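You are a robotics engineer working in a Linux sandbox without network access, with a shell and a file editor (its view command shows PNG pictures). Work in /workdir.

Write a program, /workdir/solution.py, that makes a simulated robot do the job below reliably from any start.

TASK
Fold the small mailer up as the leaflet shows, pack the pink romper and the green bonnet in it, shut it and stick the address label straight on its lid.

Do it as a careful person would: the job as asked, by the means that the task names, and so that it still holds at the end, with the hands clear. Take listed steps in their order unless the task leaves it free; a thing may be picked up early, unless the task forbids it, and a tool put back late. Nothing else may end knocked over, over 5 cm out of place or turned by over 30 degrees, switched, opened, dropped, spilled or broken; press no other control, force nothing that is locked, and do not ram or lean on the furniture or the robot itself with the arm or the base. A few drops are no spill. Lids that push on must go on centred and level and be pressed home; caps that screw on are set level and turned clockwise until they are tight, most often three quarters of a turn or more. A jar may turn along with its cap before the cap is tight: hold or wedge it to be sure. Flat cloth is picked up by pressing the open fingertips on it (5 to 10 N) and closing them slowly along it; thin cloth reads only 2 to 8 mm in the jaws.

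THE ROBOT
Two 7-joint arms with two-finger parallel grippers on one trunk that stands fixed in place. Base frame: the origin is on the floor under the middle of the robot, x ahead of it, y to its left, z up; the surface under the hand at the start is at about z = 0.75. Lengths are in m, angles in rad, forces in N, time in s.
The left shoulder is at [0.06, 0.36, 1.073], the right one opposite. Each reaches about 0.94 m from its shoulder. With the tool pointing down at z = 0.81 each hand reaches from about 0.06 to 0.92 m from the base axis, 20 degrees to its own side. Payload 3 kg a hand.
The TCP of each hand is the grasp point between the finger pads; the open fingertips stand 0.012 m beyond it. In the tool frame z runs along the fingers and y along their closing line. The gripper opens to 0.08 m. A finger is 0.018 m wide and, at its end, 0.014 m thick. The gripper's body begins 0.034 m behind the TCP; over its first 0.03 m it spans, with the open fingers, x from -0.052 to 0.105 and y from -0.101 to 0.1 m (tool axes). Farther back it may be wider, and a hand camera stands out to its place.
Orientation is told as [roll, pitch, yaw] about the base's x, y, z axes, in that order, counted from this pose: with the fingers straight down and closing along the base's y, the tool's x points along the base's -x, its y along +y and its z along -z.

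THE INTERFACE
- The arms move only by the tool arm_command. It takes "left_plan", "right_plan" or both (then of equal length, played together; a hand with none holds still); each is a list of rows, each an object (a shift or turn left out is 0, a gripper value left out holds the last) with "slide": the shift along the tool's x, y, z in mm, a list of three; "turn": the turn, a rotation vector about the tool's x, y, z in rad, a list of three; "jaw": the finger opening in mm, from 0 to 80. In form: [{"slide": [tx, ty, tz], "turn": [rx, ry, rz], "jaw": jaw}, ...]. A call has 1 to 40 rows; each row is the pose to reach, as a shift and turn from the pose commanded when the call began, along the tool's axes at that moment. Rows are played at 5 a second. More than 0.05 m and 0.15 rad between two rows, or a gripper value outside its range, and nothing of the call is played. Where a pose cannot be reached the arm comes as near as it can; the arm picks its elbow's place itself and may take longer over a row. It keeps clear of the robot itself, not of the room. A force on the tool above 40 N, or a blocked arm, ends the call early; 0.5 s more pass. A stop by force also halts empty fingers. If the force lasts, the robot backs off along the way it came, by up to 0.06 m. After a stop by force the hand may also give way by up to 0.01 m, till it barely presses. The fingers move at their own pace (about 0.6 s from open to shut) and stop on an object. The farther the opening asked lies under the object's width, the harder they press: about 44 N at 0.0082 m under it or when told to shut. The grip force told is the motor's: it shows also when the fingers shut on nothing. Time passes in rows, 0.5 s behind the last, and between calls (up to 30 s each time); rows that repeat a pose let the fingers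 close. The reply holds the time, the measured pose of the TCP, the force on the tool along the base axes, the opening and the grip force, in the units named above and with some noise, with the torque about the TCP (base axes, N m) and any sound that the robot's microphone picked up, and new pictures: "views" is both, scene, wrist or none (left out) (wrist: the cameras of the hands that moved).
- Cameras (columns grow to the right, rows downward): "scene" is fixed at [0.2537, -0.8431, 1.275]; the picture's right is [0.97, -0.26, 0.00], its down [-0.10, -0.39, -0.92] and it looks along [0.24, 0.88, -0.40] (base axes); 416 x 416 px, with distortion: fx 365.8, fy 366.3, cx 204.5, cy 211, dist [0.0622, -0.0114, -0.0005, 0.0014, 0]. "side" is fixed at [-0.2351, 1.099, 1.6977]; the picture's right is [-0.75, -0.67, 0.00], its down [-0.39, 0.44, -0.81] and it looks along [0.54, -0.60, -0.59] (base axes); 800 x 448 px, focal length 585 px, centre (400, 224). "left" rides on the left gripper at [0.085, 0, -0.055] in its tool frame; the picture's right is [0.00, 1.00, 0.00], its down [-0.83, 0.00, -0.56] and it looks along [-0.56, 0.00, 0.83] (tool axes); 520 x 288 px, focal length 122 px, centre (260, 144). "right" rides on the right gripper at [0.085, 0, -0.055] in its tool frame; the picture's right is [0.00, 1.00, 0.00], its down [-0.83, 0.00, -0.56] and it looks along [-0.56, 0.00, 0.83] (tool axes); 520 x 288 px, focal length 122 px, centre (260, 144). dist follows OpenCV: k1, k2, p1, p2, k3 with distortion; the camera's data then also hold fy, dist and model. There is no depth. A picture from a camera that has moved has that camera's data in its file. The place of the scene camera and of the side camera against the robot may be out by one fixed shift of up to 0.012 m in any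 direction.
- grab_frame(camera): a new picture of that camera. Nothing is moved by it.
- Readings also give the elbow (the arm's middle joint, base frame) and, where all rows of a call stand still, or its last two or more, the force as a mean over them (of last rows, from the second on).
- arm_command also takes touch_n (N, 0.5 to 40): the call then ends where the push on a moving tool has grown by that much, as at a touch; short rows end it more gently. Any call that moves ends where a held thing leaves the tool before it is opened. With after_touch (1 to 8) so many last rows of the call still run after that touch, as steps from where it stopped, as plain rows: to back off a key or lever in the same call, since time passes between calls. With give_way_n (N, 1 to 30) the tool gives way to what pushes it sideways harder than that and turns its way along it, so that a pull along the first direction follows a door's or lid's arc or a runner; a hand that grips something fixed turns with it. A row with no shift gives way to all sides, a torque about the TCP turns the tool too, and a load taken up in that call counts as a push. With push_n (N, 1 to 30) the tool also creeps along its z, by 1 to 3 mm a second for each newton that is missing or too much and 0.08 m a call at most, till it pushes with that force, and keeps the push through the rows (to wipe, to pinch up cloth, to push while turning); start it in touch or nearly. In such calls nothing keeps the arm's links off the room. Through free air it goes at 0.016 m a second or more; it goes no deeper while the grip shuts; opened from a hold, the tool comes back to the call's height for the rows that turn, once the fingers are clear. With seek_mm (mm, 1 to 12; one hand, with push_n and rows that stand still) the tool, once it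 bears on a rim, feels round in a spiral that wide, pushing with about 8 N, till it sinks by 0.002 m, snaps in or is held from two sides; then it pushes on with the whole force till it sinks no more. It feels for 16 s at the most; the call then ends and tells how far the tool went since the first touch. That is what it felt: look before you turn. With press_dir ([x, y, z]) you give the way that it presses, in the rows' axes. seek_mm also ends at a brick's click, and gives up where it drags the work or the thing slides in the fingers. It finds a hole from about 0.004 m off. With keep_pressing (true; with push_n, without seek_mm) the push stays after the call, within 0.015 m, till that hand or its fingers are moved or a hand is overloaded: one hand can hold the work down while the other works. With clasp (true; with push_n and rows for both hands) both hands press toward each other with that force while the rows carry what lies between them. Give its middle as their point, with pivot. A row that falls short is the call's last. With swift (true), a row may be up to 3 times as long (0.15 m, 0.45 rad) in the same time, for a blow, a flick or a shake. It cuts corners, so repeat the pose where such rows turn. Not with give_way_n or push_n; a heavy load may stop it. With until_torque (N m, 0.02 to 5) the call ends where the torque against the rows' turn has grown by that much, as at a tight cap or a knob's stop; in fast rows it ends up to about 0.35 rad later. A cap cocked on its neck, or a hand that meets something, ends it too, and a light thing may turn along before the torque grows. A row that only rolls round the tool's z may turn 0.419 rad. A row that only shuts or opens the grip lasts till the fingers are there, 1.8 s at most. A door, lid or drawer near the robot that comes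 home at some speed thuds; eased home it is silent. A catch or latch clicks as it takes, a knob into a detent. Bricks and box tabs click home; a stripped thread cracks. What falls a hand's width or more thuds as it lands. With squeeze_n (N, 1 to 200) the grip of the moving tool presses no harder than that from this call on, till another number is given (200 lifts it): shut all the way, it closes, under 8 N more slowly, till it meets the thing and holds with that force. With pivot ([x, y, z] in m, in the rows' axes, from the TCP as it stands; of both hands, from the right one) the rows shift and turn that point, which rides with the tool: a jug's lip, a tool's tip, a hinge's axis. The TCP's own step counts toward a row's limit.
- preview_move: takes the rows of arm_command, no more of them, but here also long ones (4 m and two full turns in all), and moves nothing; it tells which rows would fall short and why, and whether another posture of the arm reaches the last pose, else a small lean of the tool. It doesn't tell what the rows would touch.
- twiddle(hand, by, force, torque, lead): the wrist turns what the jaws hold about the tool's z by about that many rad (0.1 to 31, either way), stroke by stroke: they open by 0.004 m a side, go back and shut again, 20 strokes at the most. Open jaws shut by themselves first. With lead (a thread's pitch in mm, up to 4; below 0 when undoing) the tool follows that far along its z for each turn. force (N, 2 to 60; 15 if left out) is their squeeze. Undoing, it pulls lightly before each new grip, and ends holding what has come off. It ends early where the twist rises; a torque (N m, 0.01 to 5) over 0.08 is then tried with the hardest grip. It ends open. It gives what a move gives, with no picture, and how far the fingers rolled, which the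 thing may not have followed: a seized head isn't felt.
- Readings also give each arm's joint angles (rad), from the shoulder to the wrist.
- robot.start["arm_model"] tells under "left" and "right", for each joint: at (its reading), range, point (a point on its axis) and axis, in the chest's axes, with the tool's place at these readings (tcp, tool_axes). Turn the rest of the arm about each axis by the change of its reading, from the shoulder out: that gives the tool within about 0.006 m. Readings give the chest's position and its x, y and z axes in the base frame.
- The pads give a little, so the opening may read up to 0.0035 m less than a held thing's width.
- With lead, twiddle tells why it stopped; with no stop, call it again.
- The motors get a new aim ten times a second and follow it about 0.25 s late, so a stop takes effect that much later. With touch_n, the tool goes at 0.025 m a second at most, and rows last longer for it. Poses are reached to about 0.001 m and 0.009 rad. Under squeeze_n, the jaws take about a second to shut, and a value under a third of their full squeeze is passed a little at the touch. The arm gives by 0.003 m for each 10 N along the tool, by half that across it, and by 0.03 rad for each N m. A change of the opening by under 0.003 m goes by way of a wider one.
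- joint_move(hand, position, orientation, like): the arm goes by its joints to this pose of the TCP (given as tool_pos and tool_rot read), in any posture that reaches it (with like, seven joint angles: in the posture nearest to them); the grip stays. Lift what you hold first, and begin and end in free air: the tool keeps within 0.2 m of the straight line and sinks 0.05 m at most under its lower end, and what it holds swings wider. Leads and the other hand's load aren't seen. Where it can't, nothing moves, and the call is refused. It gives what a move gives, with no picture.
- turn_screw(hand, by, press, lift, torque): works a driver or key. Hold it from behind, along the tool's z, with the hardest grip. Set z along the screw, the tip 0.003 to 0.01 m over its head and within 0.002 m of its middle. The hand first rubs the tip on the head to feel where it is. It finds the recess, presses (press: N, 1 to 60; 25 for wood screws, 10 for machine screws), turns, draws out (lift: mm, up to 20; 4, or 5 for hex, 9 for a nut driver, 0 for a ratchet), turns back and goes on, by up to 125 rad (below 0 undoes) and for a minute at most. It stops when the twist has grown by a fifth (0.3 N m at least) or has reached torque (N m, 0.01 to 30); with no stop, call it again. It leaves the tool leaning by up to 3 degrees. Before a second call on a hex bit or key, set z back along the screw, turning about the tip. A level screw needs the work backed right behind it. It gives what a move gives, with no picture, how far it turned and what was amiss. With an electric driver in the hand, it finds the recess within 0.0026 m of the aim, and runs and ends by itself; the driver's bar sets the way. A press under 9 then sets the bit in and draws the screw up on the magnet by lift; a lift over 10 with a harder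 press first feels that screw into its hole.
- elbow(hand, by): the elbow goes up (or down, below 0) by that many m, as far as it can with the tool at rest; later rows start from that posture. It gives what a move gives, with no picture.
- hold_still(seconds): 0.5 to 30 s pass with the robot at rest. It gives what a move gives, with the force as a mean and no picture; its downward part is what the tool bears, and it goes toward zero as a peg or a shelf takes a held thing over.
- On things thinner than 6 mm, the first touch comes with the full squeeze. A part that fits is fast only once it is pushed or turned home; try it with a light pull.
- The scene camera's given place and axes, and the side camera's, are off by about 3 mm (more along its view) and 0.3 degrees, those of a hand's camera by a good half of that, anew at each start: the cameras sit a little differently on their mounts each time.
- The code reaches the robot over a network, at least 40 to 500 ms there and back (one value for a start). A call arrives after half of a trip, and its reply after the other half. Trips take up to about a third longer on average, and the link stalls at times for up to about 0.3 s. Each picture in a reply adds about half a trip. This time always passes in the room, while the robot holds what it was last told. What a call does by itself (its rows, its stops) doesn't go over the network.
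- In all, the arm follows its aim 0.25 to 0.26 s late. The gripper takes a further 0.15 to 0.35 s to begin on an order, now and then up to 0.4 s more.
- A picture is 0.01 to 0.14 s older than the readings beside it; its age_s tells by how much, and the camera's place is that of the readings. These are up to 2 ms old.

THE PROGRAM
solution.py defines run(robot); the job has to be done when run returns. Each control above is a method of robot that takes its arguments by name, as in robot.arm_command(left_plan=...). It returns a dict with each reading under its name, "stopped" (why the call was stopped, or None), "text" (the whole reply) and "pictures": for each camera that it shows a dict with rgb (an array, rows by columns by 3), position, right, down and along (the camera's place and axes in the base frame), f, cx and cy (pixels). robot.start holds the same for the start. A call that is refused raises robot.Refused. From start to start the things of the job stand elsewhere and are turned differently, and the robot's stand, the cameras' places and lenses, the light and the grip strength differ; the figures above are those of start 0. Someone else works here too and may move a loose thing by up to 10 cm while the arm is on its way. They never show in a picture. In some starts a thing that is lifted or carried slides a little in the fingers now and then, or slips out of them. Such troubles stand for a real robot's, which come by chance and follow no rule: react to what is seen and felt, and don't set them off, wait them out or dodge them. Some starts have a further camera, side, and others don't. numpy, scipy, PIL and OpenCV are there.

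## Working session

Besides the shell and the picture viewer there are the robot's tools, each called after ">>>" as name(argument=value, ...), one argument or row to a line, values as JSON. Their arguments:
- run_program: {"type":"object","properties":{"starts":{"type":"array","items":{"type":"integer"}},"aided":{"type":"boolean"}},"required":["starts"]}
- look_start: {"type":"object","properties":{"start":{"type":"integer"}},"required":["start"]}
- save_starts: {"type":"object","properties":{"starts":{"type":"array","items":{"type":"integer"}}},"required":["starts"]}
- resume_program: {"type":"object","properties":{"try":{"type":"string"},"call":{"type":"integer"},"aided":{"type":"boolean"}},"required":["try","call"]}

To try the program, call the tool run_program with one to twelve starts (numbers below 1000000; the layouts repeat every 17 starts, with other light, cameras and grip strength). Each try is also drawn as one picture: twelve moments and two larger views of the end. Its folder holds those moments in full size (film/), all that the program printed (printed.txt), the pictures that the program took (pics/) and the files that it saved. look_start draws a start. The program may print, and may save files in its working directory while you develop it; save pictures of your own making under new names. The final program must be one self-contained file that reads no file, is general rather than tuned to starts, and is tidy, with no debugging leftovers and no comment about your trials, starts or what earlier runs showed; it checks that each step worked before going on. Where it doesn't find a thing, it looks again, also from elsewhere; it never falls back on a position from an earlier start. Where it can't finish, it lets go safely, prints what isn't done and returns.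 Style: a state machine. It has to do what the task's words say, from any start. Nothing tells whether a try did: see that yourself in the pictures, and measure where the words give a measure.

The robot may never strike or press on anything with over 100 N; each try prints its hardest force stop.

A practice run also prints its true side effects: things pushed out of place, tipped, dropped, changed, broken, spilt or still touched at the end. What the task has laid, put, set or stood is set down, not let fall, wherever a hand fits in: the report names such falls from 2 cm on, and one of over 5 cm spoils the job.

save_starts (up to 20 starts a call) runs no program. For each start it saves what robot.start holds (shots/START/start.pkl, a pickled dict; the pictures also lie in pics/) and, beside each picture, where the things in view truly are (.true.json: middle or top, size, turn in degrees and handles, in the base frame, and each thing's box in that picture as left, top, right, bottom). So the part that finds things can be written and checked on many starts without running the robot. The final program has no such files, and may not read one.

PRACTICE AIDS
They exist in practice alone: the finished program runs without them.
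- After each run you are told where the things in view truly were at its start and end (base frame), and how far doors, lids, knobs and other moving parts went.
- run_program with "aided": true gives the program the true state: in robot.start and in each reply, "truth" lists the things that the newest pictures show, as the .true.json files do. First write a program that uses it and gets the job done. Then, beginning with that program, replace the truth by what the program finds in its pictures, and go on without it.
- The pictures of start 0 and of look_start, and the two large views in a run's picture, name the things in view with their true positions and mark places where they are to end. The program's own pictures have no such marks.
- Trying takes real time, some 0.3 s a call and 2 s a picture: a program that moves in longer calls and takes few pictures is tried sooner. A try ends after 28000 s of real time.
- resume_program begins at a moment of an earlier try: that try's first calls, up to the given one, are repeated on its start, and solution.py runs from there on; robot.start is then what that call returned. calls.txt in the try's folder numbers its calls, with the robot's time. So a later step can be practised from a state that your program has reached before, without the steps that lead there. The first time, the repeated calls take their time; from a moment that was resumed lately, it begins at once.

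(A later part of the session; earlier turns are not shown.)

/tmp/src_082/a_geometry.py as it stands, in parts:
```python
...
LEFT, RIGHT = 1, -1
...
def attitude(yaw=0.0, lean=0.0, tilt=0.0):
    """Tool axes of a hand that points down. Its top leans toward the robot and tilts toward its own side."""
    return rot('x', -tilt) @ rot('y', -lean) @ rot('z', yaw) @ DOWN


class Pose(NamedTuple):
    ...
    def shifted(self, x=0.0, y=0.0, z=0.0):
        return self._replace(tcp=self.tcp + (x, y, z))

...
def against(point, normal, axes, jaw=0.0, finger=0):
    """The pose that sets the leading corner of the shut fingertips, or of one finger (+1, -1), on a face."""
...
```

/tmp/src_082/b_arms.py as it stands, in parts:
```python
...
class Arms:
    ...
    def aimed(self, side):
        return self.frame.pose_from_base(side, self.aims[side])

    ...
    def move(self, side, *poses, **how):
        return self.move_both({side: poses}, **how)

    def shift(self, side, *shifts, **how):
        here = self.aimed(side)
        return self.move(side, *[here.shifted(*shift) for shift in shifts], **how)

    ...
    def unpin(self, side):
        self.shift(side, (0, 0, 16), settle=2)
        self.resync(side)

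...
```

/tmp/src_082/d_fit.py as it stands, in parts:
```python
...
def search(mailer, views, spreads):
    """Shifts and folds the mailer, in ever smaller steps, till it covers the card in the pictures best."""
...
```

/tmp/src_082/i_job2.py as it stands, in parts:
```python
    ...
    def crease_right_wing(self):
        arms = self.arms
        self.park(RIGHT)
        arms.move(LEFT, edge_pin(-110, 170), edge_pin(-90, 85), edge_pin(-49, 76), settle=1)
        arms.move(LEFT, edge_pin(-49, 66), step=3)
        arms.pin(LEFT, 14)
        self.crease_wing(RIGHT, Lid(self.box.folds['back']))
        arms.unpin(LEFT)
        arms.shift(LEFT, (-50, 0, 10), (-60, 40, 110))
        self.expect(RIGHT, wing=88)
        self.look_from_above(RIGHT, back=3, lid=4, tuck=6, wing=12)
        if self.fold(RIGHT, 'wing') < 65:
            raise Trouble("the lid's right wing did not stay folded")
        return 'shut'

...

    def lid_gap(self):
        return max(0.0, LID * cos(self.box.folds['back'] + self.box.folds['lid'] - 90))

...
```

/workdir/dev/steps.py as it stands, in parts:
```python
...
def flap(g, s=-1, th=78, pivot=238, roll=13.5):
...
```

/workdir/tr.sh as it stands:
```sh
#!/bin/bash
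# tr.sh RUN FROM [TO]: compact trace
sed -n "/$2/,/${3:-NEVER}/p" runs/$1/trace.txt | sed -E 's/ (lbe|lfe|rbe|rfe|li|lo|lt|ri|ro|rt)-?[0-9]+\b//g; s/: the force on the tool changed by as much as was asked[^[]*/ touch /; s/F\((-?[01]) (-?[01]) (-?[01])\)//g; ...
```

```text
truly, at the start (base frame, m): small mailer middle [0.397, -0.05, 0.751], turned -90.0 degrees; pink romper middle [0.436, 0.263, 0.758], turned 5.0 degrees; small mailer inside top [0.401, -0.05, 0.753], turned -90.0 degrees; green bonnet middle [0.399, 0.399, 0.759], turned 95.0 degrees; address label middle [0.387, -0.438, 0.825], turned -104.0 degrees; bagged navy top middle [0.667, 0.377, 0.782], turned -88.0 degrees; bagged checked shirt middle [0.722, 0.391, 0.763], turned -89.0 degrees; front flap middle [0.92, 0.383, 1.045], turned to 0.0 degrees (shut 0.0, open 90.0); front flap middle [0.922, 0.387, 0.961], turned to 0.0 degrees (shut 0.0, open 90.0); small mailer left lid wing middle [0.557, 0.066, 0.751], turned to 0.0 degrees (shut 90.0, open 0.0); small mailer right back ear middle [0.476, -0.171, 0.751], turned to 0.0 degrees (shut 90.0, open 0.0); small mailer right wall top middle [0.397, -0.222, 0.751], turned to -0.0 degrees (shut 90.0, open 0.0); small mailer right inner wall middle [0.397, -0.257, 0.751], turned to -0.0 degrees (shut 90.0, open 0.0); small mailer right outer wall middle [0.397, -0.186, 0.751], turned to -0.0 degrees (shut 90.0, open 0.0); front flap middle [0.925, 0.373, 1.129], turned to 0.0 degrees (shut 0.0, open 90.0); small mailer left inner wall middle [0.397, 0.157, 0.751], turned to -0.0 degrees (shut 90.0, open 0.0)
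truly, at the end (base frame, m): small mailer middle [0.556, -0.018, 0.751], turned -89.0 degrees; pink romper middle [0.567, -0.028, 0.76]; small mailer inside top [0.56, -0.018, 0.753], turned -89.0 degrees; green bonnet middle [0.537, -0.018, 0.767]; address label middle [0.557, -0.014, 0.816], turned -90.0 degrees; small mailer right wall top middle [0.557, -0.119, 0.817], turned to 83.1 degrees (shut 90.0, open 0.0); small mailer left wall top middle [0.555, 0.082, 0.817], turned to 87.1 degrees (shut 90.0, open 0.0); small mailer right lid wing middle [0.562, -0.111, 0.791], turned to 89.1 degrees (shut 90.0, open 0.0); small mailer right outer wall middle [0.557, -0.122, 0.784], turned to 89.6 degrees (shut 90.0, open 0.0); small mailer right inner wall middle [0.557, -0.115, 0.786], turned to 96.2 degrees (shut 90.0, open 0.0); small mailer right front ear middle [0.528, -0.119, 0.783], turned to 89.4 degrees (shut 90.0, open 0.0); small mailer left lid wing middle [0.56, 0.074, 0.791], turned to 89.1 degrees (shut 90.0, open 0.0); small mailer left outer wall middle [0.555, 0.085, 0.784], turned to 89.6 degrees (shut 90.0, open 0.0); small mailer left inner wall middle [0.555, 0.078, 0.785], turned to 92.2 degrees (shut 90.0, open 0.0); small mailer left front ear middle [0.526, 0.081, 0.783], turned to 89.4 degrees (shut 90.0, open 0.0); small mailer right back ear middle [0.585, -0.118, 0.783], turned to 89.4 degrees (shut 90.0, open 0.0)
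truly, parts that move: front flap turns from 0 (shut) to 90 (open) degrees: 0 at the start, 0 to 0 on the way, 0 at the end; front flap turns from 0 (shut) to 90 (open) degrees: 0 at the start, 0 to 0 on the way, 0 at the end; small mailer left lid wing turns from 90 (shut) to 0 (open) degrees: 0 at the start, 0 to 141.5 on the way, 89.1 at the end; small mailer right back ear turns from 90 (shut) to 0 (open) degrees: 0 at the start, -1.2 to 133 on the way, 89.4 at the end; small mailer right wall top turns from 90 (shut) to 0 (open) degrees: -0 at the start, -0 to 92.5 on the way, 83.1 at the end; small mailer right inner wall turns from 90 (shut) to 0 (open) degrees: -0 at the start, -0 to 111.9 on the way, 96.2 at the end; small mailer right outer wall turns from 90 (shut) to 0 (open) degrees: -0 at the start, -0 to 90.4 on the way, 89.6 at the end; front flap turns from 0 (shut) to 90 (open) degrees: 0 at the start, 0 to 0 on the way, 0 at the end
The mailer is packed, shut and labelled.

start 111: the program ran to its end; ended at 1019 s after 415 calls; force stops 0; side effects: none; picture: runs/082_start111/film.png
truly, at the start (base frame, m): small mailer middle [0.488, -0.049, 0.751], turned -91.0 degrees; pink romper middle [0.526, 0.274, 0.758], turned 7.0 degrees; small mailer inside top [0.492, -0.049, 0.753], turned -91.0 degrees; green bonnet middle [0.495, 0.393, 0.759], turned 9.0 degrees; address label middle [0.458, -0.452, 0.825], turned -81.0 degrees; small mailer right back ear middle [0.565, -0.171, 0.751], turned to 0.0 degrees (shut 90.0, open 0.0); small mailer right wall top middle [0.485, -0.221, 0.751], turned to -0.0 degrees (shut 90.0, open 0.0); small mailer right outer wall middle [0.485, -0.185, 0.751], turned to -0.0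 degrees (shut 90.0, open 0.0); small mailer right lid wing middle [0.646, -0.167, 0.751], turned to 0.0 degrees (shut 90.0, open 0.0); small mailer right inner wall middle [0.484, -0.256, 0.751], turned to -0.0 degrees (shut 90.0, open 0.0); small mailer left inner wall middle [0.492, 0.158, 0.751], turned to -0.0 degrees (shut 90.0, open 0.0); small mailer left wall top middle [0.491, 0.123, 0.751], turned to -0.0 degrees (shut 90.0, open 0.0); small mailer left outer wall middle [0.49, 0.087, 0.751], turned to -0.0 degrees (shut 90.0, open 0.0); small mailer back wall middle [0.569, -0.05, 0.751], turned to -0.0 degrees (shut 90.0, open 0.0); small mailer right front ear middle [0.406, -0.169, 0.751], turned to -0.0 degrees (shut 90.0, open 0.0); small mailer lid middle [0.648, -0.052, 0.751], turned to -0.0 degrees (shut 90.0, open 0.0)
truly, at the end (base frame, m): small mailer middle [0.554, -0.026, 0.751], turned -90.0 degrees; pink romper middle [0.559, -0.024, 0.76]; small mailer inside top [0.558, -0.026, 0.753], turned -90.0 degrees; green bonnet middle [0.554, -0.022, 0.773]; address label middle [0.554, -0.023, 0.816], turned -90.0 degrees; small mailer right wall top middle [0.554, -0.126, 0.817], turned to 87.3 degrees (shut 90.0, open 0.0); small mailer left wall top middle [0.554, 0.074, 0.817], turned to 87.5 degrees (shut 90.0, open 0.0); small mailer right lid wing middle [0.558, -0.118, 0.791], turned to 90.2 degrees (shut 90.0, open 0.0); small mailer right outer wall middle [0.554, -0.129, 0.784], turned to 89.6 degrees (shut 90.0, open 0.0); small mailer left lid wing middle [0.558, 0.066, 0.791], turned to 89.1 degrees (shut 90.0, open 0.0); small mailer right front ear middle [0.522, -0.126, 0.785], turned to 89.3 degrees (shut 90.0, open 0.0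); small mailer left outer wall middle [0.554, 0.078, 0.784], turned to 89.6 degrees (shut 90.0, open 0.0); small mailer left front ear middle [0.522, 0.074, 0.785], turned to 89.3 degrees (shut 90.0, open 0.0); small mailer right inner wall middle [0.554, -0.122, 0.785], turned to 92.0 degrees (shut 90.0, open 0.0); small mailer left inner wall middle [0.554, 0.071, 0.785], turned to 91.8 degrees (shut 90.0, open 0.0); small mailer right back ear middle [0.582, -0.126, 0.783], turned to 89.4 degrees (shut 90.0, open 0.0)
truly, parts that move: small mailer right back ear turns from 90 (shut) to 0 (open) degrees: 0 at the start, -1.2 to 135.2 on the way, 89.4 at the end; small mailer right wall top turns from 90 (shut) to 0 (open) degrees: -0 at the start, -0 to 95 on the way, 87.3 at the end; small mailer right outer wall turns from 90 (shut) to 0 (open) degrees: -0 at the start, -0 to 90.4 on the way, 89.6 at the end; small mailer right lid wing turns from 90 (shut) to 0 (open) degrees: 0 at the start, -1.2 to 151.9 on the way, 90.2 at the end; small mailer right inner wall turns from 90 (shut) to 0 (open) degrees: -0 at the start, -0 to 109.9 on the way, 92 at the end; small mailer left inner wall turns from 90 (shut) to 0 (open) degrees: -0 at the start, -0 to 110.8 on the way, 91.8 at the end; small mailer left wall top turns from 90 (shut) to 0 (open) degrees: -0 at the start, -0.8 to 98.2 on the way, 87.5 at the end; small mailer left outer wall turns from 90 (shut) to 0 (open) degrees: -0 at the start, -0 to 90.4 on the way, 89.6 at the end
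The mailer is packed, shut and labelled.

start 112: the program ran to its end; ended at 908 s after 413 calls; force stops 0; side effects: none; picture: runs/082_start112/film.png
truly, at the start (base frame, m): small mailer middle [0.347, 0.1, 0.751], turned -90.0 degrees; pink romper middle [0.339, 0.425, 0.758], turned -15.0 degrees; small mailer inside top [0.351, 0.1, 0.753], turned -90.0 degrees; green bonnet middle [0.352, 0.58, 0.759], turned -179.0 degrees; address label middle [0.293, -0.284, 0.825], turned -71.0 degrees; small mailer lid middle [0.507, 0.1, 0.751], turned to -0.0 degrees (shut 90.0, open 0.0); small mailer back wall middle [0.428, 0.1, 0.751], turned to -0.0 degrees (shut 90.0, open 0.0); small mailer right lid wing middle [0.507, -0.016, 0.751], turned to 0.0 degrees (shut 90.0, open 0.0); small mailer right back ear middle [0.426, -0.021, 0.751], turned to 0.0 degrees (shut 90.0, open 0.0); small mailer tuck flap middle [0.583, 0.1, 0.751], turned to -0.0 degrees (shut 90.0, open 0.0); small mailer left inner wall middle [0.347, 0.307, 0.751], turned to -0.0 degrees (shut 90.0, open 0.0); small mailer left wall top middle [0.347, 0.272, 0.751], turned to -0.0 degrees (shut 90.0, open 0.0); small mailer left lid wing middle [0.507, 0.216, 0.751], turned to 0.0 degrees (shut 90.0, open 0.0); small mailer left back ear middle [0.426, 0.221, 0.751], turned to 0.0 degrees (shut 90.0, open 0.0); small mailer right outer wall middle [0.347, -0.036, 0.751], turned to -0.0 degrees (shut 90.0, open 0.0); small mailer left outer wall middle [0.347, 0.236, 0.751], turned to -0.0 degrees (shut 90.0, open 0.0)
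truly, at the end (base frame, m): small mailer middle [0.552, 0.053, 0.751], turned -89.0 degrees; pink romper middle [0.548, 0.051, 0.76]; small mailer inside top [0.556, 0.053, 0.753], turned -89.0 degrees; green bonnet middle [0.556, 0.046, 0.776]; address label middle [0.553, 0.056, 0.816], turned -89.0 degrees; small mailer right wall top middle [0.554, -0.047, 0.817], turned to 85.6 degrees (shut 90.0, open 0.0); small mailer left wall top middle [0.549, 0.154, 0.817], turned to 86.7 degrees (shut 90.0, open 0.0); small mailer right outer wall middle [0.554, -0.05, 0.784], turned to 89.6 degrees (shut 90.0, open 0.0); small mailer right lid wing middle [0.559, -0.037, 0.791], turned to 93.4 degrees (shut 90.0, open 0.0); small mailer left lid wing middle [0.555, 0.146, 0.791], turned to 89.1 degrees (shut 90.0, open 0.0); small mailer left outer wall middle [0.549, 0.157, 0.784], turned to 89.6 degrees (shut 90.0, open 0.0); small mailer right front ear middle [0.526, -0.047, 0.783], turned to 89.4 degrees (shut 90.0, open 0.0); small mailer right inner wall middle [0.554, -0.043, 0.785], turned to 93.7 degrees (shut 90.0, open 0.0); small mailer left front ear middle [0.521, 0.153, 0.783], turned to 89.4 degrees (shut 90.0, open 0.0); small mailer left inner wall middle [0.549, 0.15, 0.785], turned to 92.7 degrees (shut 90.0, open 0.0); small mailer right back ear middle [0.582, -0.046, 0.783], turned to 89.4 degrees (shut 90.0, open 0.0)
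truly, parts that move: small mailer lid turns from 90 (shut) to 0 (open) degrees: -0 at the start, -0.3 to 94.4 on the way, 94.3 at the end; small mailer back wall turns from 90 (shut) to 0 (open) degrees: -0 at the start, -0 to 91.2 on the way, 88.5 at the end; small mailer right lid wing turns from 90 (shut) to 0 (open) degrees: 0 at the start, -1.3 to 157.4 on the way, 93.4 at the end; small mailer right back ear turns from 90 (shut) to 0 (open) degrees: 0 at the start, -1.1 to 137.7 on the way, 89.4 at the end; small mailer tuck flap turns from 90 (shut) to 0 (open) degrees: -0 at the start, -0.9 to 114.3 on the way, 85 at the end; small mailer left inner wall turns from 90 (shut) to 0 (open) degrees: -0 at the start, -0 to 110.4 on the way, 92.7 at the end; small mailer left wall top turns from 90 (shut) to 0 (open) degrees: -0 at the start, -0.8 to 98.2 on the way, 86.7 at the end; small mailer left lid wing turns from 90 (shut) to 0 (open) degrees: 0 at the start, 0 to 143.5 on the way, 89.1 at the end
The mailer is packed, shut and labelled.

start 113: the program ran to its end; ended at 969 s after 417 calls; force stops 0; side effects: none; picture: runs/082_start113/film.png
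truly, at the start (base frame, m): small mailer middle [0.389, 0.1, 0.751], turned -87.0 degrees; pink romper middle [0.433, 0.437, 0.758], turned -7.0 degrees; small mailer inside top [0.393, 0.101, 0.753], turned -87.0 degrees; green bonnet middle [0.399, 0.561, 0.759], turned 134.0 degrees; address label middle [0.381, -0.283, 0.825], turned -77.0 degrees; small mailer left inner wall middle [0.376, 0.307, 0.751], turned to -0.0 degrees (shut 90.0, open 0.0); small mailer left wall top middle [0.379, 0.272, 0.751], turned to -0.0 degrees (shut 90.0, open 0.0); small mailer right outer wall middle [0.397, -0.035, 0.751], turned to -0.0 degrees (shut 90.0, open 0.0); small mailer right back ear middle [0.475, -0.016, 0.751], turned to 0.0 degrees (shut 90.0, open 0.0); small mailer back wall middle [0.47, 0.105, 0.751], turned to -0.0 degrees (shut 90.0, open 0.0); small mailer left outer wall middle [0.381, 0.236, 0.751], turned to -0.0 degrees (shut 90.0, open 0.0); small mailer right wall top middle [0.399, -0.071, 0.751], turned to -0.0 degrees (shut 90.0, open 0.0); small mailer right front ear middle [0.317, -0.025, 0.751], turned to -0.0 degrees (shut 90.0, open 0.0); small mailer front wall middle [0.308, 0.095, 0.751], turned to 0.0 degrees (shut 90.0, open 0.0); small mailer left back ear middle [0.461, 0.226, 0.751], turned to 0.0 degrees (shut 90.0, open 0.0); small mailer right inner wall middle [0.401, -0.106, 0.751], turned to -0.0 degrees (shut 90.0, open 0.0)
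truly, at the end (base frame, m): small mailer middle [0.556, 0.052, 0.751], turned -90.0 degrees; pink romper middle [0.552, 0.046, 0.76]; small mailer inside top [0.56, 0.052, 0.753], turned -90.0 degrees; green bonnet middle [0.554, 0.052, 0.772]; address label middle [0.56, 0.056, 0.816], turned -90.0 degrees; small mailer left wall top middle [0.555, 0.152, 0.817], turned to 87.9 degrees (shut 90.0, open 0.0); small mailer right wall top middle [0.556, -0.049, 0.817], turned to 82.4 degrees (shut 90.0, open 0.0); small mailer left lid wing middle [0.561, 0.144, 0.791], turned to 89.1 degrees (shut 90.0, open 0.0); small mailer left outer wall middle [0.555, 0.155, 0.784], turned to 89.5 degrees (shut 90.0, open 0.0); small mailer right lid wing middle [0.562, -0.041, 0.791], turned to 89.4 degrees (shut 90.0, open 0.0); small mailer right outer wall middle [0.556, -0.052, 0.784], turned to 89.6 degrees (shut 90.0, open 0.0); small mailer left front ear middle [0.526, 0.152, 0.784], turned to 89.4 degrees (shut 90.0, open 0.0); small mailer left inner wall middle [0.555, 0.148, 0.785], turned to 91.5 degrees (shut 90.0, open 0.0); small mailer right front ear middle [0.527, -0.049, 0.784], turned to 89.4 degrees (shut 90.0, open 0.0); small mailer right inner wall middle [0.556, -0.045, 0.786], turned to 96.9 degrees (shut 90.0, open 0.0); small mailer left back ear middle [0.584, 0.152, 0.783], turned to 89.4 degrees (shut 90.0, open 0.0)
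truly, parts that move: small mailer left inner wall turns from 90 (shut) to 0 (open) degrees: -0 at the start, -0 to 104.9 on the way, 91.5 at the end; small mailer left wall top turns from 90 (shut) to 0 (open) degrees: -0 at the start, -0.8 to 98.5 on the way, 87.9 at the end; small mailer right outer wall turns from 90 (shut) to 0 (open) degrees: -0 at the start, -0 to 90.4 on the way, 89.6 at the end; small mailer right back ear turns from 90 (shut) to 0 (open) degrees: 0 at the start, -1.1 to 136.7 on the way, 89.4 at the end; small mailer back wall turns from 90 (shut) to 0 (open) degrees: -0 at the start, -0 to 91.2 on the way, 87.7 at the end; small mailer left outer wall turns from 90 (shut) to 0 (open) degrees: -0 at the start, -0 to 90.4 on the way, 89.5 at the end; small mailer right wall top turns from 90 (shut) to 0 (open) degrees: -0 at the start, -0 to 94.7 on the way, 82.4 at the end; small mailer right front ear turns from 90 (shut) to 0 (open) degrees: -0 at the start, -2.5 to 141 on the way, 89.4 at the end
The mailer is packed, shut and labelled.
```

```bash
cd /workdir; cmp solution.py /tmp/final_082.py && echo same; cmp solution.py runs/082_start113/solution.py && echo same_as_run; for d in runs/082_start*; do echo -n "$d: "; cat $d/printed.txt | tr '\n' '|'; echo; done; python3 - <<'E'
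from PIL import Image, ImageDraw
import glob
tiles=[]
for d in sorted(glob.glob('runs/082_start*')):
    f=sorted(glob.glob(d+'/pics/*_left.png'))[-1]
    im=Image.open(f).convert('RGB').crop((60,50,260,200)).resize((400,300),Image.LANCZOS)
    ImageDraw.Draw(im).text((4,4),d[-3:],fill=(255,255,0)); tiles.append(im)
o=Image.new('RGB',(1600,900))
for i,t in enumerate(tiles): o.paste(t,((i%4)*400,(i//4)*300))
o.save('v/ends082.png')
E
```

```text
same
same_as_run
runs/082_start102: The mailer is packed, shut and labelled.|
runs/082_start103: The mailer is packed, shut and labelled.|
runs/082_start104: The mailer is packed, shut and labelled.|
runs/082_start105: The mailer is packed, shut and labelled.|
runs/082_start106: The mailer is packed, shut and labelled.|
runs/082_start107: The mailer is packed, shut and labelled.|
runs/082_start108: The mailer is packed, shut and labelled.|
runs/082_start109: The mailer is packed, shut and labelled.|
runs/082_start110: The mailer is packed, shut and labelled.|
runs/082_start111: The mailer is packed, shut and labelled.|
runs/082_start112: The mailer is packed, shut and labelled.|
runs/082_start113: The mailer is packed, shut and labelled.|
```

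View /workdir/v/ends082.png

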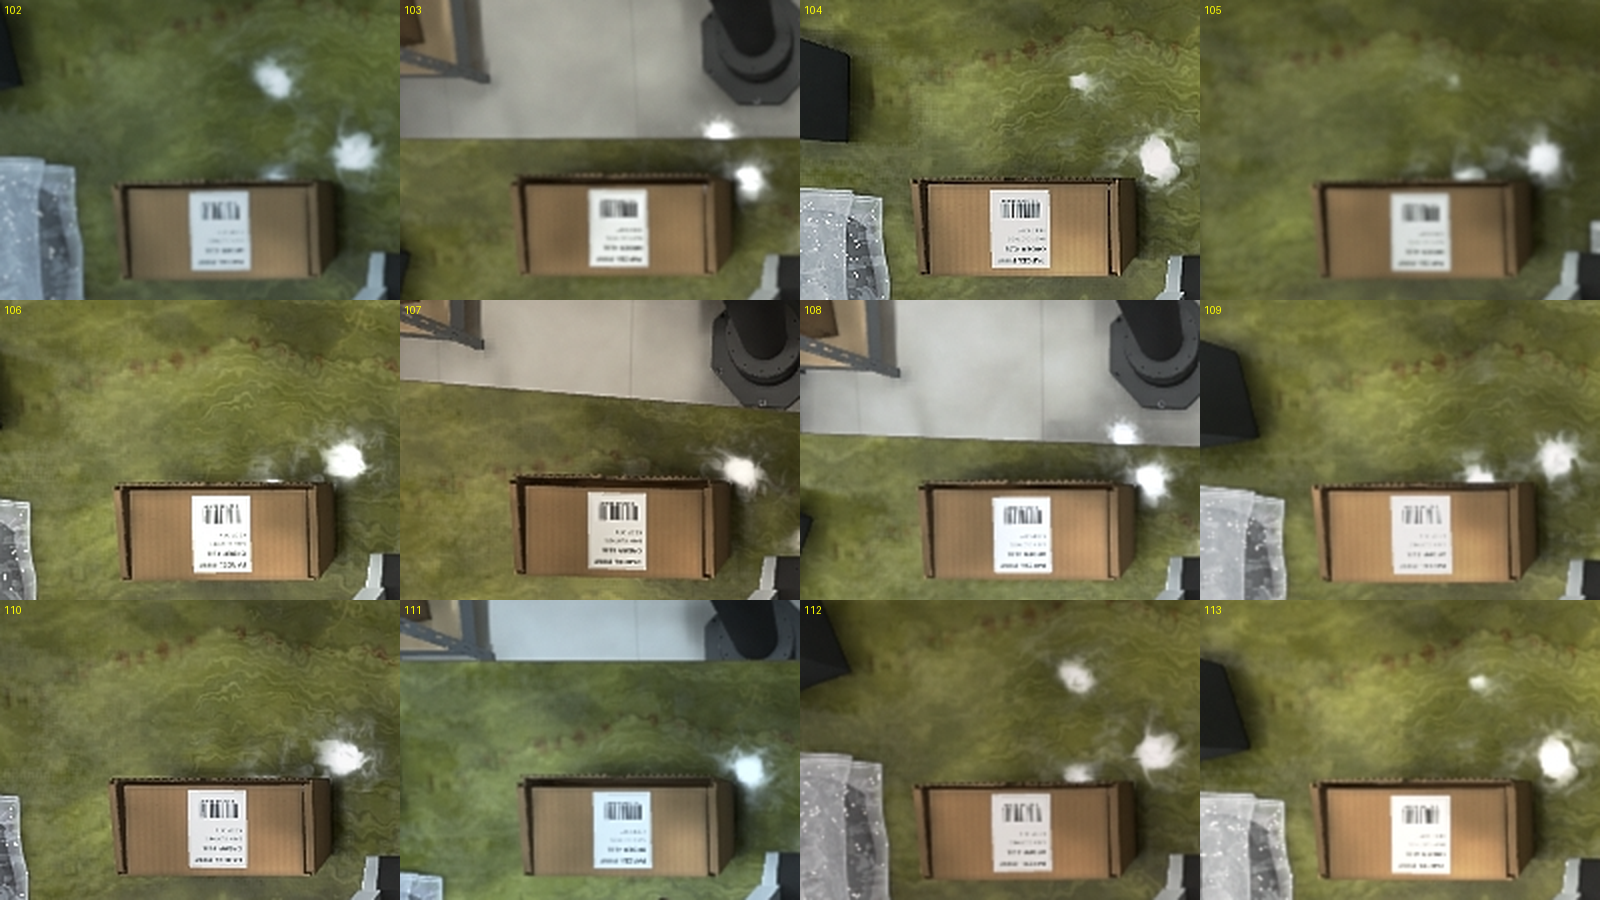

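```bash
cd /workdir; python3 - <<'E'
import glob,re
for d in sorted(glob.glob('runs/081*')+glob.glob('runs/076*')):
    out=[];st='';last=None;on=False
    for l in open(d+'/trace.txt'):
        if l.startswith('=='):
            st=l.split()[1]
            if st=='pack_romper': on=True
            continue
        m=re.search(r'\[.*?\bfr(\d+)',l)
        if m and on and not l.startswith(' '):
            v=int(m.group(1))
            if last is None or abs(v-last)>=2:
                out.append('%s=%d'%(l.split()[2].split(':')[0]+'#'+l.split()[0],v)); last=v
    print(d[5:],' '.join(out))
E
```

```text
076_start51 is_packed#212=89 hold_wall#264=91 crease_flaps#275=87 crease_wing#296=89 shut#320=86
076_start52 is_packed#204=90 crease_flaps#267=87 shut#313=82
076_start53 is_packed#212=89 crease_flaps#281=87 shut#327=84
076_start54 is_packed#214=90 crease_flaps#277=87 shut#322=83
076_start55 is_packed#215=90 crease_flaps#278=87 crease_right_wing#298=89 shut#323=83
076_start56 is_packed#208=89 crease_flaps#271=87 shut#316=84
076_start58 is_packed#214=89 crease_flaps#279=87 shut#324=84
076_start60 is_packed#214=89 crease_flaps#277=87 crease_right_wing#297=89
076_start61 is_packed#212=90 crease_flaps#275=87 crease_wing#296=89 shut#321=87
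076_start63 is_packed#212=89 hold_wall#266=91 crease_flaps#277=87
076_start64 is_packed#204=90 crease_flaps#271=87 shut#319=85
076_start67 is_packed#203=89 crease_flaps#266=87 crease_wing#287=89 shut#312=87
081_start68 is_packed#212=89 crease_flaps#277=87
081_start69 is_packed#202=89 crease_flaps#265=87 crease_wing#286=89 shut#310=82
081_start70 is_packed#213=89 crease_flaps#348=87
081_start71 is_packed#213=89 crease_flaps#276=87 shut#321=82
081_start73 is_packed#202=89 crease_flaps#265=87 shut#310=84
081_start74 is_packed#202=89 shut#311=86
081_start76 is_packed#212=89 crease_flaps#275=87 crease_wing#297=89
081_start78 is_packed#213=89 crease_flaps#276=87 shut#322=84
081_start79 is_packed#213=89 crease_flaps#276=87
081_start80 is_packed#213=89 crease_flaps#276=87 crease_wing#297=89 shut#322=87
081_start82 is_packed#219=90 crease_flaps#282=87 crease_wing#304=89 shut#327=86 shut#328=84
081_start83 is_packed#203=89 crease_flaps#266=87 shut#311=84
```

```bash
cd /workdir; for r in 081_start69 081_start71 081_start68; do echo $r; W=260 ./tr.sh $r "== shut" "== pick_label" | grep -E "shut:15(39|4[0-9]|50)" | sed -E 's/ r\([^)]*\)F\([^)]*\)w[0-9.]+//; s/STOP stopped[^[]*/STOP /' | cut -c1-150; done; grep -n "class Lid" -A62 src/g_paths.py
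```

```text
081_start69
306 t676 shut:1539  L(16.5 0.6 140.1)F(1 0 3)w46.5  [ba91 fr89 lw86 LID11 rw89 tu93 box(552 -26 0) y0 t0]
307 t677 shut:1540  L(9.9 0.7 132.4)F(2 0 3)w46.3  [ba91 fr89 lw86 LID15 rw89 tu104 box(552 -26 0) y0 t0]
308 t678 shut:1541  L(10.4 1.0 132.0)F(2 1 2)w35.4  [ba91 lw86 LID18 rw89 tu111 box(551 -26 0) y1 t0]
309 t682 shut:1542  L(-24.5 0.3 92.6)F(-1 -2 3)w35.5  [ba91 fr89 lw88 LID60 rw89 tu107 box(551 -26 0) y1 t0]
310 t683 shut:1543  L(-28.5 0.2 86.3)F(0 -1 2)w34.7 STOP [ba91 fr82 lw89 LID67 rw89 tu100 box(552 -25 0) y1 t0]
311 t686 shut:1543  L(-34.4 -1.0 74.9)F(1 2 3)w34.5  [ba91 fr82 lw89 LID86 rw89 tu92 box(552 -25 0) y1 t0]
312 t688 shut:1545  L(-34.3 -1.1 68.5)F(-2 4 11)w33.8  [ba91 fr82 lw89 LID92 rw89 tu88 box(552 -25 0) y1 t0]
313 t718 shut:1546 hold_still l(-33.3 -1.8 68.4)F(-2 2 11)w33.9  [ba91 fr82 lw89 LID92 rw89 tu88 box(552 -26 0) y1 t0]
314 t719 shut:1547  L(-33.9 0.2 78.3)w34.2  [ba91 fr82 LID92 rw89 tu88 box(552 -26 0) y1 t0]
315 t721 shut:1548  L(-33.9 19.8 188.4)w34.2
316 t722 shut:1549  R(-68.0 -114.7 83.5)w79.6  [ba91 fr82 LID92 rw89 tu88 box(552 -25 0) y1 t0]
317 t724 shut:1550  R(-68.5 -163.8 195.0)w80.0  [ba91 fr82 lw89 LID92 tu88 box(552 -26 0) y1 t0]
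081_start71
317 t773 shut:1539  L(15.6 -0.9 140.4)F(1 1 3)w45.8  [ba91 fr88 lw85 LID11 rw92 tu92 box(547 -26 0) y2 t0]
318 t775 shut:1540  L(10.0 -1.0 133.2)F(0 -0 3)w45.9  [ba91 fr88 lw85 LID17 rw92 tu102 box(547 -26 0) y2 t0]
319 t776 shut:1541  L(10.3 -0.6 133.1)F(1 -2 2)w35.6  [ba91 fr88 lw85 LID18 rw92 tu110 box(547 -26 0) y2 t0]
320 t780 shut:1542  L(-25.0 -1.2 94.2)F(1 0 3)w35.5  [ba91 fr88 lw88 LID58 rw92 tu107 box(547 -26 0) y3 t0]
321 t782 shut:1543  L(-30.6 -0.5 84.9)F(1 -1 2)w34.5 STOP [ba91 fr82 lw89 LID69 rw92 tu100 box(546 -26 0) y3 t0]
322 t785 shut:1543  L(-34.1 -1.1 75.1)F(-1 -1 3)w34.5  [ba91 fr82 lw89 LID86 rw92 tu92 box(546 -26 0) y3 t0]
323 t786 shut:1545  L(-33.7 -1.3 68.4)F(-2 2 11)w34.2  [ba91 fr82 lw89 LID92 rw92 tu87 box(546 -26 0) y3 t0]
324 t817 shut:1546 hold_still l(-33.3 -1.6 68.4)F(-1 1 11)w34.6  [ba91 fr82 lw89 LID92 rw92 tu87 box(547 -26 0) y3 t0]
325 t819 shut:1547  L(-33.5 -0.7 79.2)w34.8  [ba91 fr82 LID92 rw92 tu87 box(547 -26 1) y3 t0]
326 t821 shut:1548  L(-34.2 20.6 188.6)w34.8
327 t822 shut:1549  R(-65.7 -113.0 85.8)w79.6  [ba91 fr82 LID92 rw92 tu87 box(546 -26 0) y3 t0]
328 t824 shut:1550  R(-65.4 -162.8 194.6)w79.6  [ba91 fr82 lw89 LID92 tu87 box(546 -26 0) y3 t0]
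081_start68
318 t690 shut:1539  L(16.8 -0.2 138.9)F(1 -1 3)w46.6  [ba91 fr88 lw84 LID11 rw93 tu95 box(550 54 0) y1 t0]
319 t693 shut:1540  L(10.9 0.4 131.7)F(1 -0 3)w46.3  [ba91 lw84 LID14 rw93 tu107 box(550 54 0) y1 t0]
320 t694 shut:1541  L(11.4 0.5 130.8)F(3 0 1)w35.7  [ba91 lw84 LID16 rw93 tu116 box(549 54 0) y2 t0]
321 t698 shut:1542  L(-23.7 -0.3 92.0)F(-0 -0 4)w35.4  [ba91 fr88 lw88 LID58 rw93 tu113 box(549 54 0) y2 t0]
322 t699 shut:1543  L(-30.5 0.5 81.4)w34.2 STOP [ba91 fr88 lw89 LID74 rw93 tu102 box(549 54 0) y2 t0]
323 t702 shut:1543  L(-34.4 -0.9 74.1)F(1 0 4)w34.2  [ba91 fr88 lw89 LID87 rw93 tu93 box(549 54 0) y2 t0]
324 t704 shut:1545  L(-34.2 -1.1 69.6)F(-3 3 12)w33.6  [ba91 fr88 lw89 LID91 rw93 tu89 box(549 54 0) y2 t0]
325 t734 shut:1546 hold_still l(-33.4 -1.2 68.5)F(-1 0 11)w34.0  [ba91 fr88 lw89 LID92 rw93 tu88 box(550 54 0) y2 t0]
326 t735 shut:1547  L(-34.2 -0.7 79.1)w34.0  [ba91 fr88 LID92 rw93 tu88 box(550 54 0) y2 t0]
327 t737 shut:1548  L(-34.4 20.0 188.9)w34.0
328 t738 shut:1549  R(-66.0 -113.6 85.5)w79.7  [ba91 fr88 LID92 rw93 tu88 box(549 54 0) y2 t0]
329 t740 shut:1550  R(-67.5 -162.8 193.6)w79.7  [ba91 fr88 lw89 LID92 tu88 box(549 54 0) y2 t0]
107:class Lid:
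108-    """Places on the lid and its flaps. `tip` is how far the lid has come down from upright."""
109-
110-    def __init__(self, back_wall):
111-        self.hinge = np.array([HALF_DEPTH + WALL * cos(back_wall), 0, 1.25 + WALL * sin(back_wall)])
112-
113-    def point(self, tip, along, out=0.0):
114-        return self.hinge + (out * cos(tip) - along * sin(tip), 0, along * cos(tip) + out * sin(tip))
115-
116-    def tuck_face(self, tip, fold, along, gap=0.0):
117-        normal = np.array([cos(tip + fold), 0, sin(tip + fold)])
118-        return self.point(tip, LID) + along * np.array([-normal[2], 0, normal[0]]) + (1.25 + gap) * normal, normal
119-
120-    def tuck_push(self, fold, gap=0.0):
121-        return against(*self.tuck_face(0, fold, 46, gap), attitude(-90, 0, 5)).shifted(y=30)
122-
123-    def wing_push(self, fold, out=42.0, gap=0.0):
124-        normal = np.array([cos(fold), sin(fold), 0])
125-        point = self.point(0, 46) + (-out * sin(fold), 91.5 + out * cos(fold), 0) + (1.25 + gap) * normal
126-        return against(point, normal, attitude(83, 21, 55))
127-
128-    def front_finger(self, tip, fold, lean, gap=0.0):
129-        """Astride the ridge between lid and tuck flap, with the front finger on the flap."""
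130-        return tip_at(self.tuck_face(tip, fold, 31, gap)[0], attitude(-90, lean), 46, (0, -24.3, 12))
131-
132-    def rear_finger(self, tip, lean, jaw, back=31.0, out=0.0):
133-        """Astride the ridge, with the rear finger on the lid, `back` from the ridge."""
134-        return tip_at(self.point(tip, LID - back, 1.25 + out), attitude(-90, lean), jaw, (0, jaw / 2 + 1.3, 12))
135-
136-    def pinch(self, tip, jaw):
137-        """Astride the ridge, with both fingers on the card: the opening sets the fold of the tuck flap."""
138-        return self.rear_finger(tip, tip - math.degrees(math.asin(jaw / 66.4)), jaw)
139-
140-
141-def garment_pinch(z):
142-    """In the garment's frame: the open fingers on its axis, one on the garment and one past its far end."""
143-    return tip_at((0, 48, z), attitude(), 78)
144-
145-
146-def label_pinch(point, slope, jaw, skew, depth=0.0):
147-    """The hand at the label's side edge. The point is on the lower finger's pad, `depth` from its end."""
148-    return tip_at(point, attitude(0, skew, 90 - slope), jaw, (0, jaw / 2, 12 - depth))
```

```bash
cd /workdir; grep -n "def front_nudge" -A4 src/g_paths.py; grep -n "def side_pin" -A4 src/g_paths.py; sed -n 1,170p src/b_arms.py | grep -n "def move\b\|def move(" -A62 | head -120
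```

```text
29:def front_nudge(x, z):
30-    """The open fingers' far corners at `x`: they push straight, one on either side of the middle."""
31-    return tip_at((x, 0, z), attitude(lean=15), 80, (-9, 0, 12))
32-
33-
102:def side_pin(z):
103-    """The far finger's end on the side wall, clear of the lid's wing. The other finger hangs free."""
104-    return tip_at((-16, 104.5, z), attitude(-90, -20, 22), 80, (-3.5, 54, 12))
105-
106-
119:    def move(self, side, *poses, **how):
120-        return self.move_both({side: poses}, **how)
121-
122-    def shift(self, side, *shifts, **how):
123-        here = self.aimed(side)
124-        return self.move(side, *[here.shifted(*shift) for shift in shifts], **how)
125-
126-    def jaws(self, side, *openings, **how):
127-        here = self.aimed(side)
128-        return self.move(side, *[here.opened(jaw) for jaw in openings], **how)
129-
130-    def pin(self, side, force):
131-        """Presses straight down, and goes on pressing until this hand is moved again."""
132-        self.move(side, settle=4, push_n=force, keep_pressing=True, press_dir=self.downward(side))
133-        self.pressing.add(side)
134-        if self.force(side)[2] < force / 2:
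135-            raise Trouble(f'the {SIDE[side]} hand found nothing to press on')
136-
137-    def unpin(self, side):
138-        self.shift(side, (0, 0, 16), settle=2)
139-        self.resync(side)
140-
141-    def withdraw(self, side):
142-        """Wherever a hand is: frees the card in its jaws, draws it back along its fingers and lifts it."""
143-        self.resync(side)
144-        if self.aims[side].jaw < 1.5 < self.width(side):
145-            self.jaws(side, self.width(side) + 22, settle=2, squeeze_n=200)
146-        here = self.aimed(side)
147-        back = here._replace(tcp=here.point((0, 0, -45)))
148-        if here.tcp[2] < 240:
149-            self.move(side, back, back.shifted(z=max(0.0, 240 - back.tcp[2])), step=20, squeeze_n=200)
150-
151-    def wait(self, seconds):
152-        self.reply = self.robot.hold_still(seconds=seconds)
153-
154-    def reaches(self, side, poses):
155-        rows = [self.frame.pose_to_base(side, pose.opened(40)) for pose in poses]
156-        return 'fall short' not in self.robot.preview_move(**self.plans({side: rows}))['text']
157-
158-    def home(self, side, pose=HOME):
159-        """Brings an arm that is in free air to a pose of the base frame, with its elbow up."""
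160-        tcp, axes, _ = BASE.pose_to_base(side, pose)
161-        try:
162-            self.reply = self.robot.joint_move(
163-                hand=SIDE[side], position=(tcp / 1000).round(4).tolist(), like=HOME_JOINTS,
164-                orientation=Rotation.from_matrix(axes @ DOWN).as_euler('xyz').round(4).tolist())
165-        except self.robot.Refused as refusal:
166-            raise Trouble(f'a move was refused: {refusal}') from None
167-        self.pressing.discard(side)
168-        self.resync(side)
169-        if self.reply['stopped']:
170-            raise Trouble(self.reply['stopped'])
```

```bash
cd /workdir; sed -n 1,40p dev/audit.py | cut -c1-200
```

```text
"""replays the mock run and reports hand-hand and hand-obstacle clearances"""
import sys, os, re, numpy as np, importlib.util
sys.path.insert(0,'/workdir/dev'); import obst
from scipy.spatial import cKDTree
from scipy.spatial.transform import Rotation as Rot
g={}; exec(open('/workdir/clear.py').read(),g); hand_pts=g['hand_pts']
def record(n, patch=None):
    src=open('/workdir/mock.py').read().replace("S.run(Robot())","")
    sys.argv=['mock',str(n)]; M={}; exec(src,M); S=M['S']; R=M['Robot'](); log=[]
    O=obst.things(n)
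    def garment(view,colour,near,span):
        t=O.get({'pink':'pink romper','green':'green bonnet'}[colour]) or O.get('pink romper') or O['green bonnet']; return S.Frame(t['centre'][0]*1000,t['centre'][1]*1000,t['yaw']-90)
    S.find_garment=garment
    L=O['address label']
    def label(view,plane,span,turn,height=0.0):
        if abs(height-75)<.1:
            p=plane.from_base(np.array(L['centre'])*1000); return (p[0],p[1],(L['yaw']+180)%180-90-plane.yaw)
        return (0.,0.,0.)
    S.find_label=label
    def where():
        fr=sys._getframe(2); w=[]
        while fr:
            if isinstance(fr.f_locals.get('self'),S.Job): w.append('%s:%d'%(fr.f_code.co_name,fr.f_lineno)); job=fr.f_locals['self']
            fr=fr.f_back
        return w[0]+'<'+w[-2].split(':')[0], job.box and job.box.copy()
    ac,jm=R.arm_command,R.joint_move
    def arm_command(**kw):
        w=where(); P=dict(R.p); W=dict(R.w)
        for k in range(max(len(kw.get(h+'_plan',())) for h in P)):
            row={}
            for h in P:
                p,A=P[h]
                if h+'_plan' in kw:
                    r=kw[h+'_plan'][k]; W[h]=r.get('jaw',W[h]); p,A=p+A@r['slide']/1000,A@Rot.from_rotvec(r['turn']).as_matrix()
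                row[h]=(p*1000,A,W[h])
            log.append((w,row))
        return ac(**kw)
    def joint_move(**kw):
        w=where(); P=dict(R.p); r=jm(**kw)
        for s in np.linspace(0,1,12):
```

```bash
cd /workdir; python3 - <<'E'
def sub(f,a,b):
    s=open(f).read(); assert s.count(a)==1,(f,a,s.count(a)); open(f,'w').write(s.replace(a,b))
sub('src/g_paths.py',"""class Lid:
""",'''def front_press(x, z):
    """The side of the shut fingers at `x`, facing the middle of the front wall."""
    return against(np.array([x, 0.0, z]), np.array([-1.0, 0.0, 0.0]), attitude(-90, 10))


class Lid:
''')
sub('src/i_job2.py',"""        arms.unpin(LEFT)
        arms.shift(LEFT, (0, 0, 25), (0, 20, 110), step=20)
        arms.unpin(RIGHT)
""","""        arms.unpin(LEFT)
        self.square_front_wall()
        arms.unpin(RIGHT)
""")
sub('src/i_job2.py',"""    def lid_gap(self):
""",'''    def square_front_wall(self):
        """Shutting the lid spreads the front wall a little; this presses it back against the tuck flap."""
        arms = self.arms
        arms.move(LEFT, arms.aimed(LEFT).shifted(z=25), front_press(-78, 105), step=20, settle=2)
        arms.move(LEFT, front_press(-76, 54), front_press(-64, 54), step=12)
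        arms.move(LEFT, front_press(-47, 54), step=1.5, settle=2, touch_n=6)
        arms.shift(LEFT, (-18, 0, 3), (-18, 20, 130), step=20)

    def lid_gap(self):
''')
E
python3 build.py fall=0 recover=1; python3 mock.py 9 | tail -2; grep -n "square_front" /tmp/mock/trace.txt | cut -c1-140; python3 dev/audit.py 9 0 3 2>&1 | grep -i "square\|shut\|start" | head -20
```

```text
The mailer is packed, shut and labelled.
END rub_label t=909 wall=4
286:320 t760 square_front_wall:1590  L(-92.8 -0.0 102.4)F(0 0 12)w2.5 r(-66.7 -114.7 82.8)F(0 0 12)w80.0 | heard: click
287:321 t762 square_front_wall:1591  L(-78.8 -0.0 51.4)F(0 0 12)w2.5 r(-66.7 -114.7 82.8)F(0 0 12)w80.0 | heard: click
288:322 t765 square_front_wall:1592  L(-61.8 -0.0 51.4)F(0 0 12)w2.5 r(-66.7 -114.7 82.8)F(0 0 12)w80.0 STOP the push grew by as much as was
289:323 t768 square_front_wall:1593  L(-79.8 20.0 181.4)F(0 0 12)w2.5 r(-66.7 -114.7 82.8)F(0 0 12)w80.0 | heard: click
The mailer is packed, shut and labelled.
The mailer is packed, shut and labelled.
The mailer is packed, shut and labelled.
```

```bash
cd /workdir; python3 dev/audit.py 9 2>&1 | cut -c1-170 | tail -22
```

```text
layout 9
The mailer is packed, shut and labelled.
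END rub_label t=912 wall=3
  hands raise_front:1231<raise_front 18 fin- palm
  hands latch:1398<fold_left 18 palm blk
  hands latch:1400<fold_left 10 palm blk
  hands latch:1403<fold_left 14 palm blk
```

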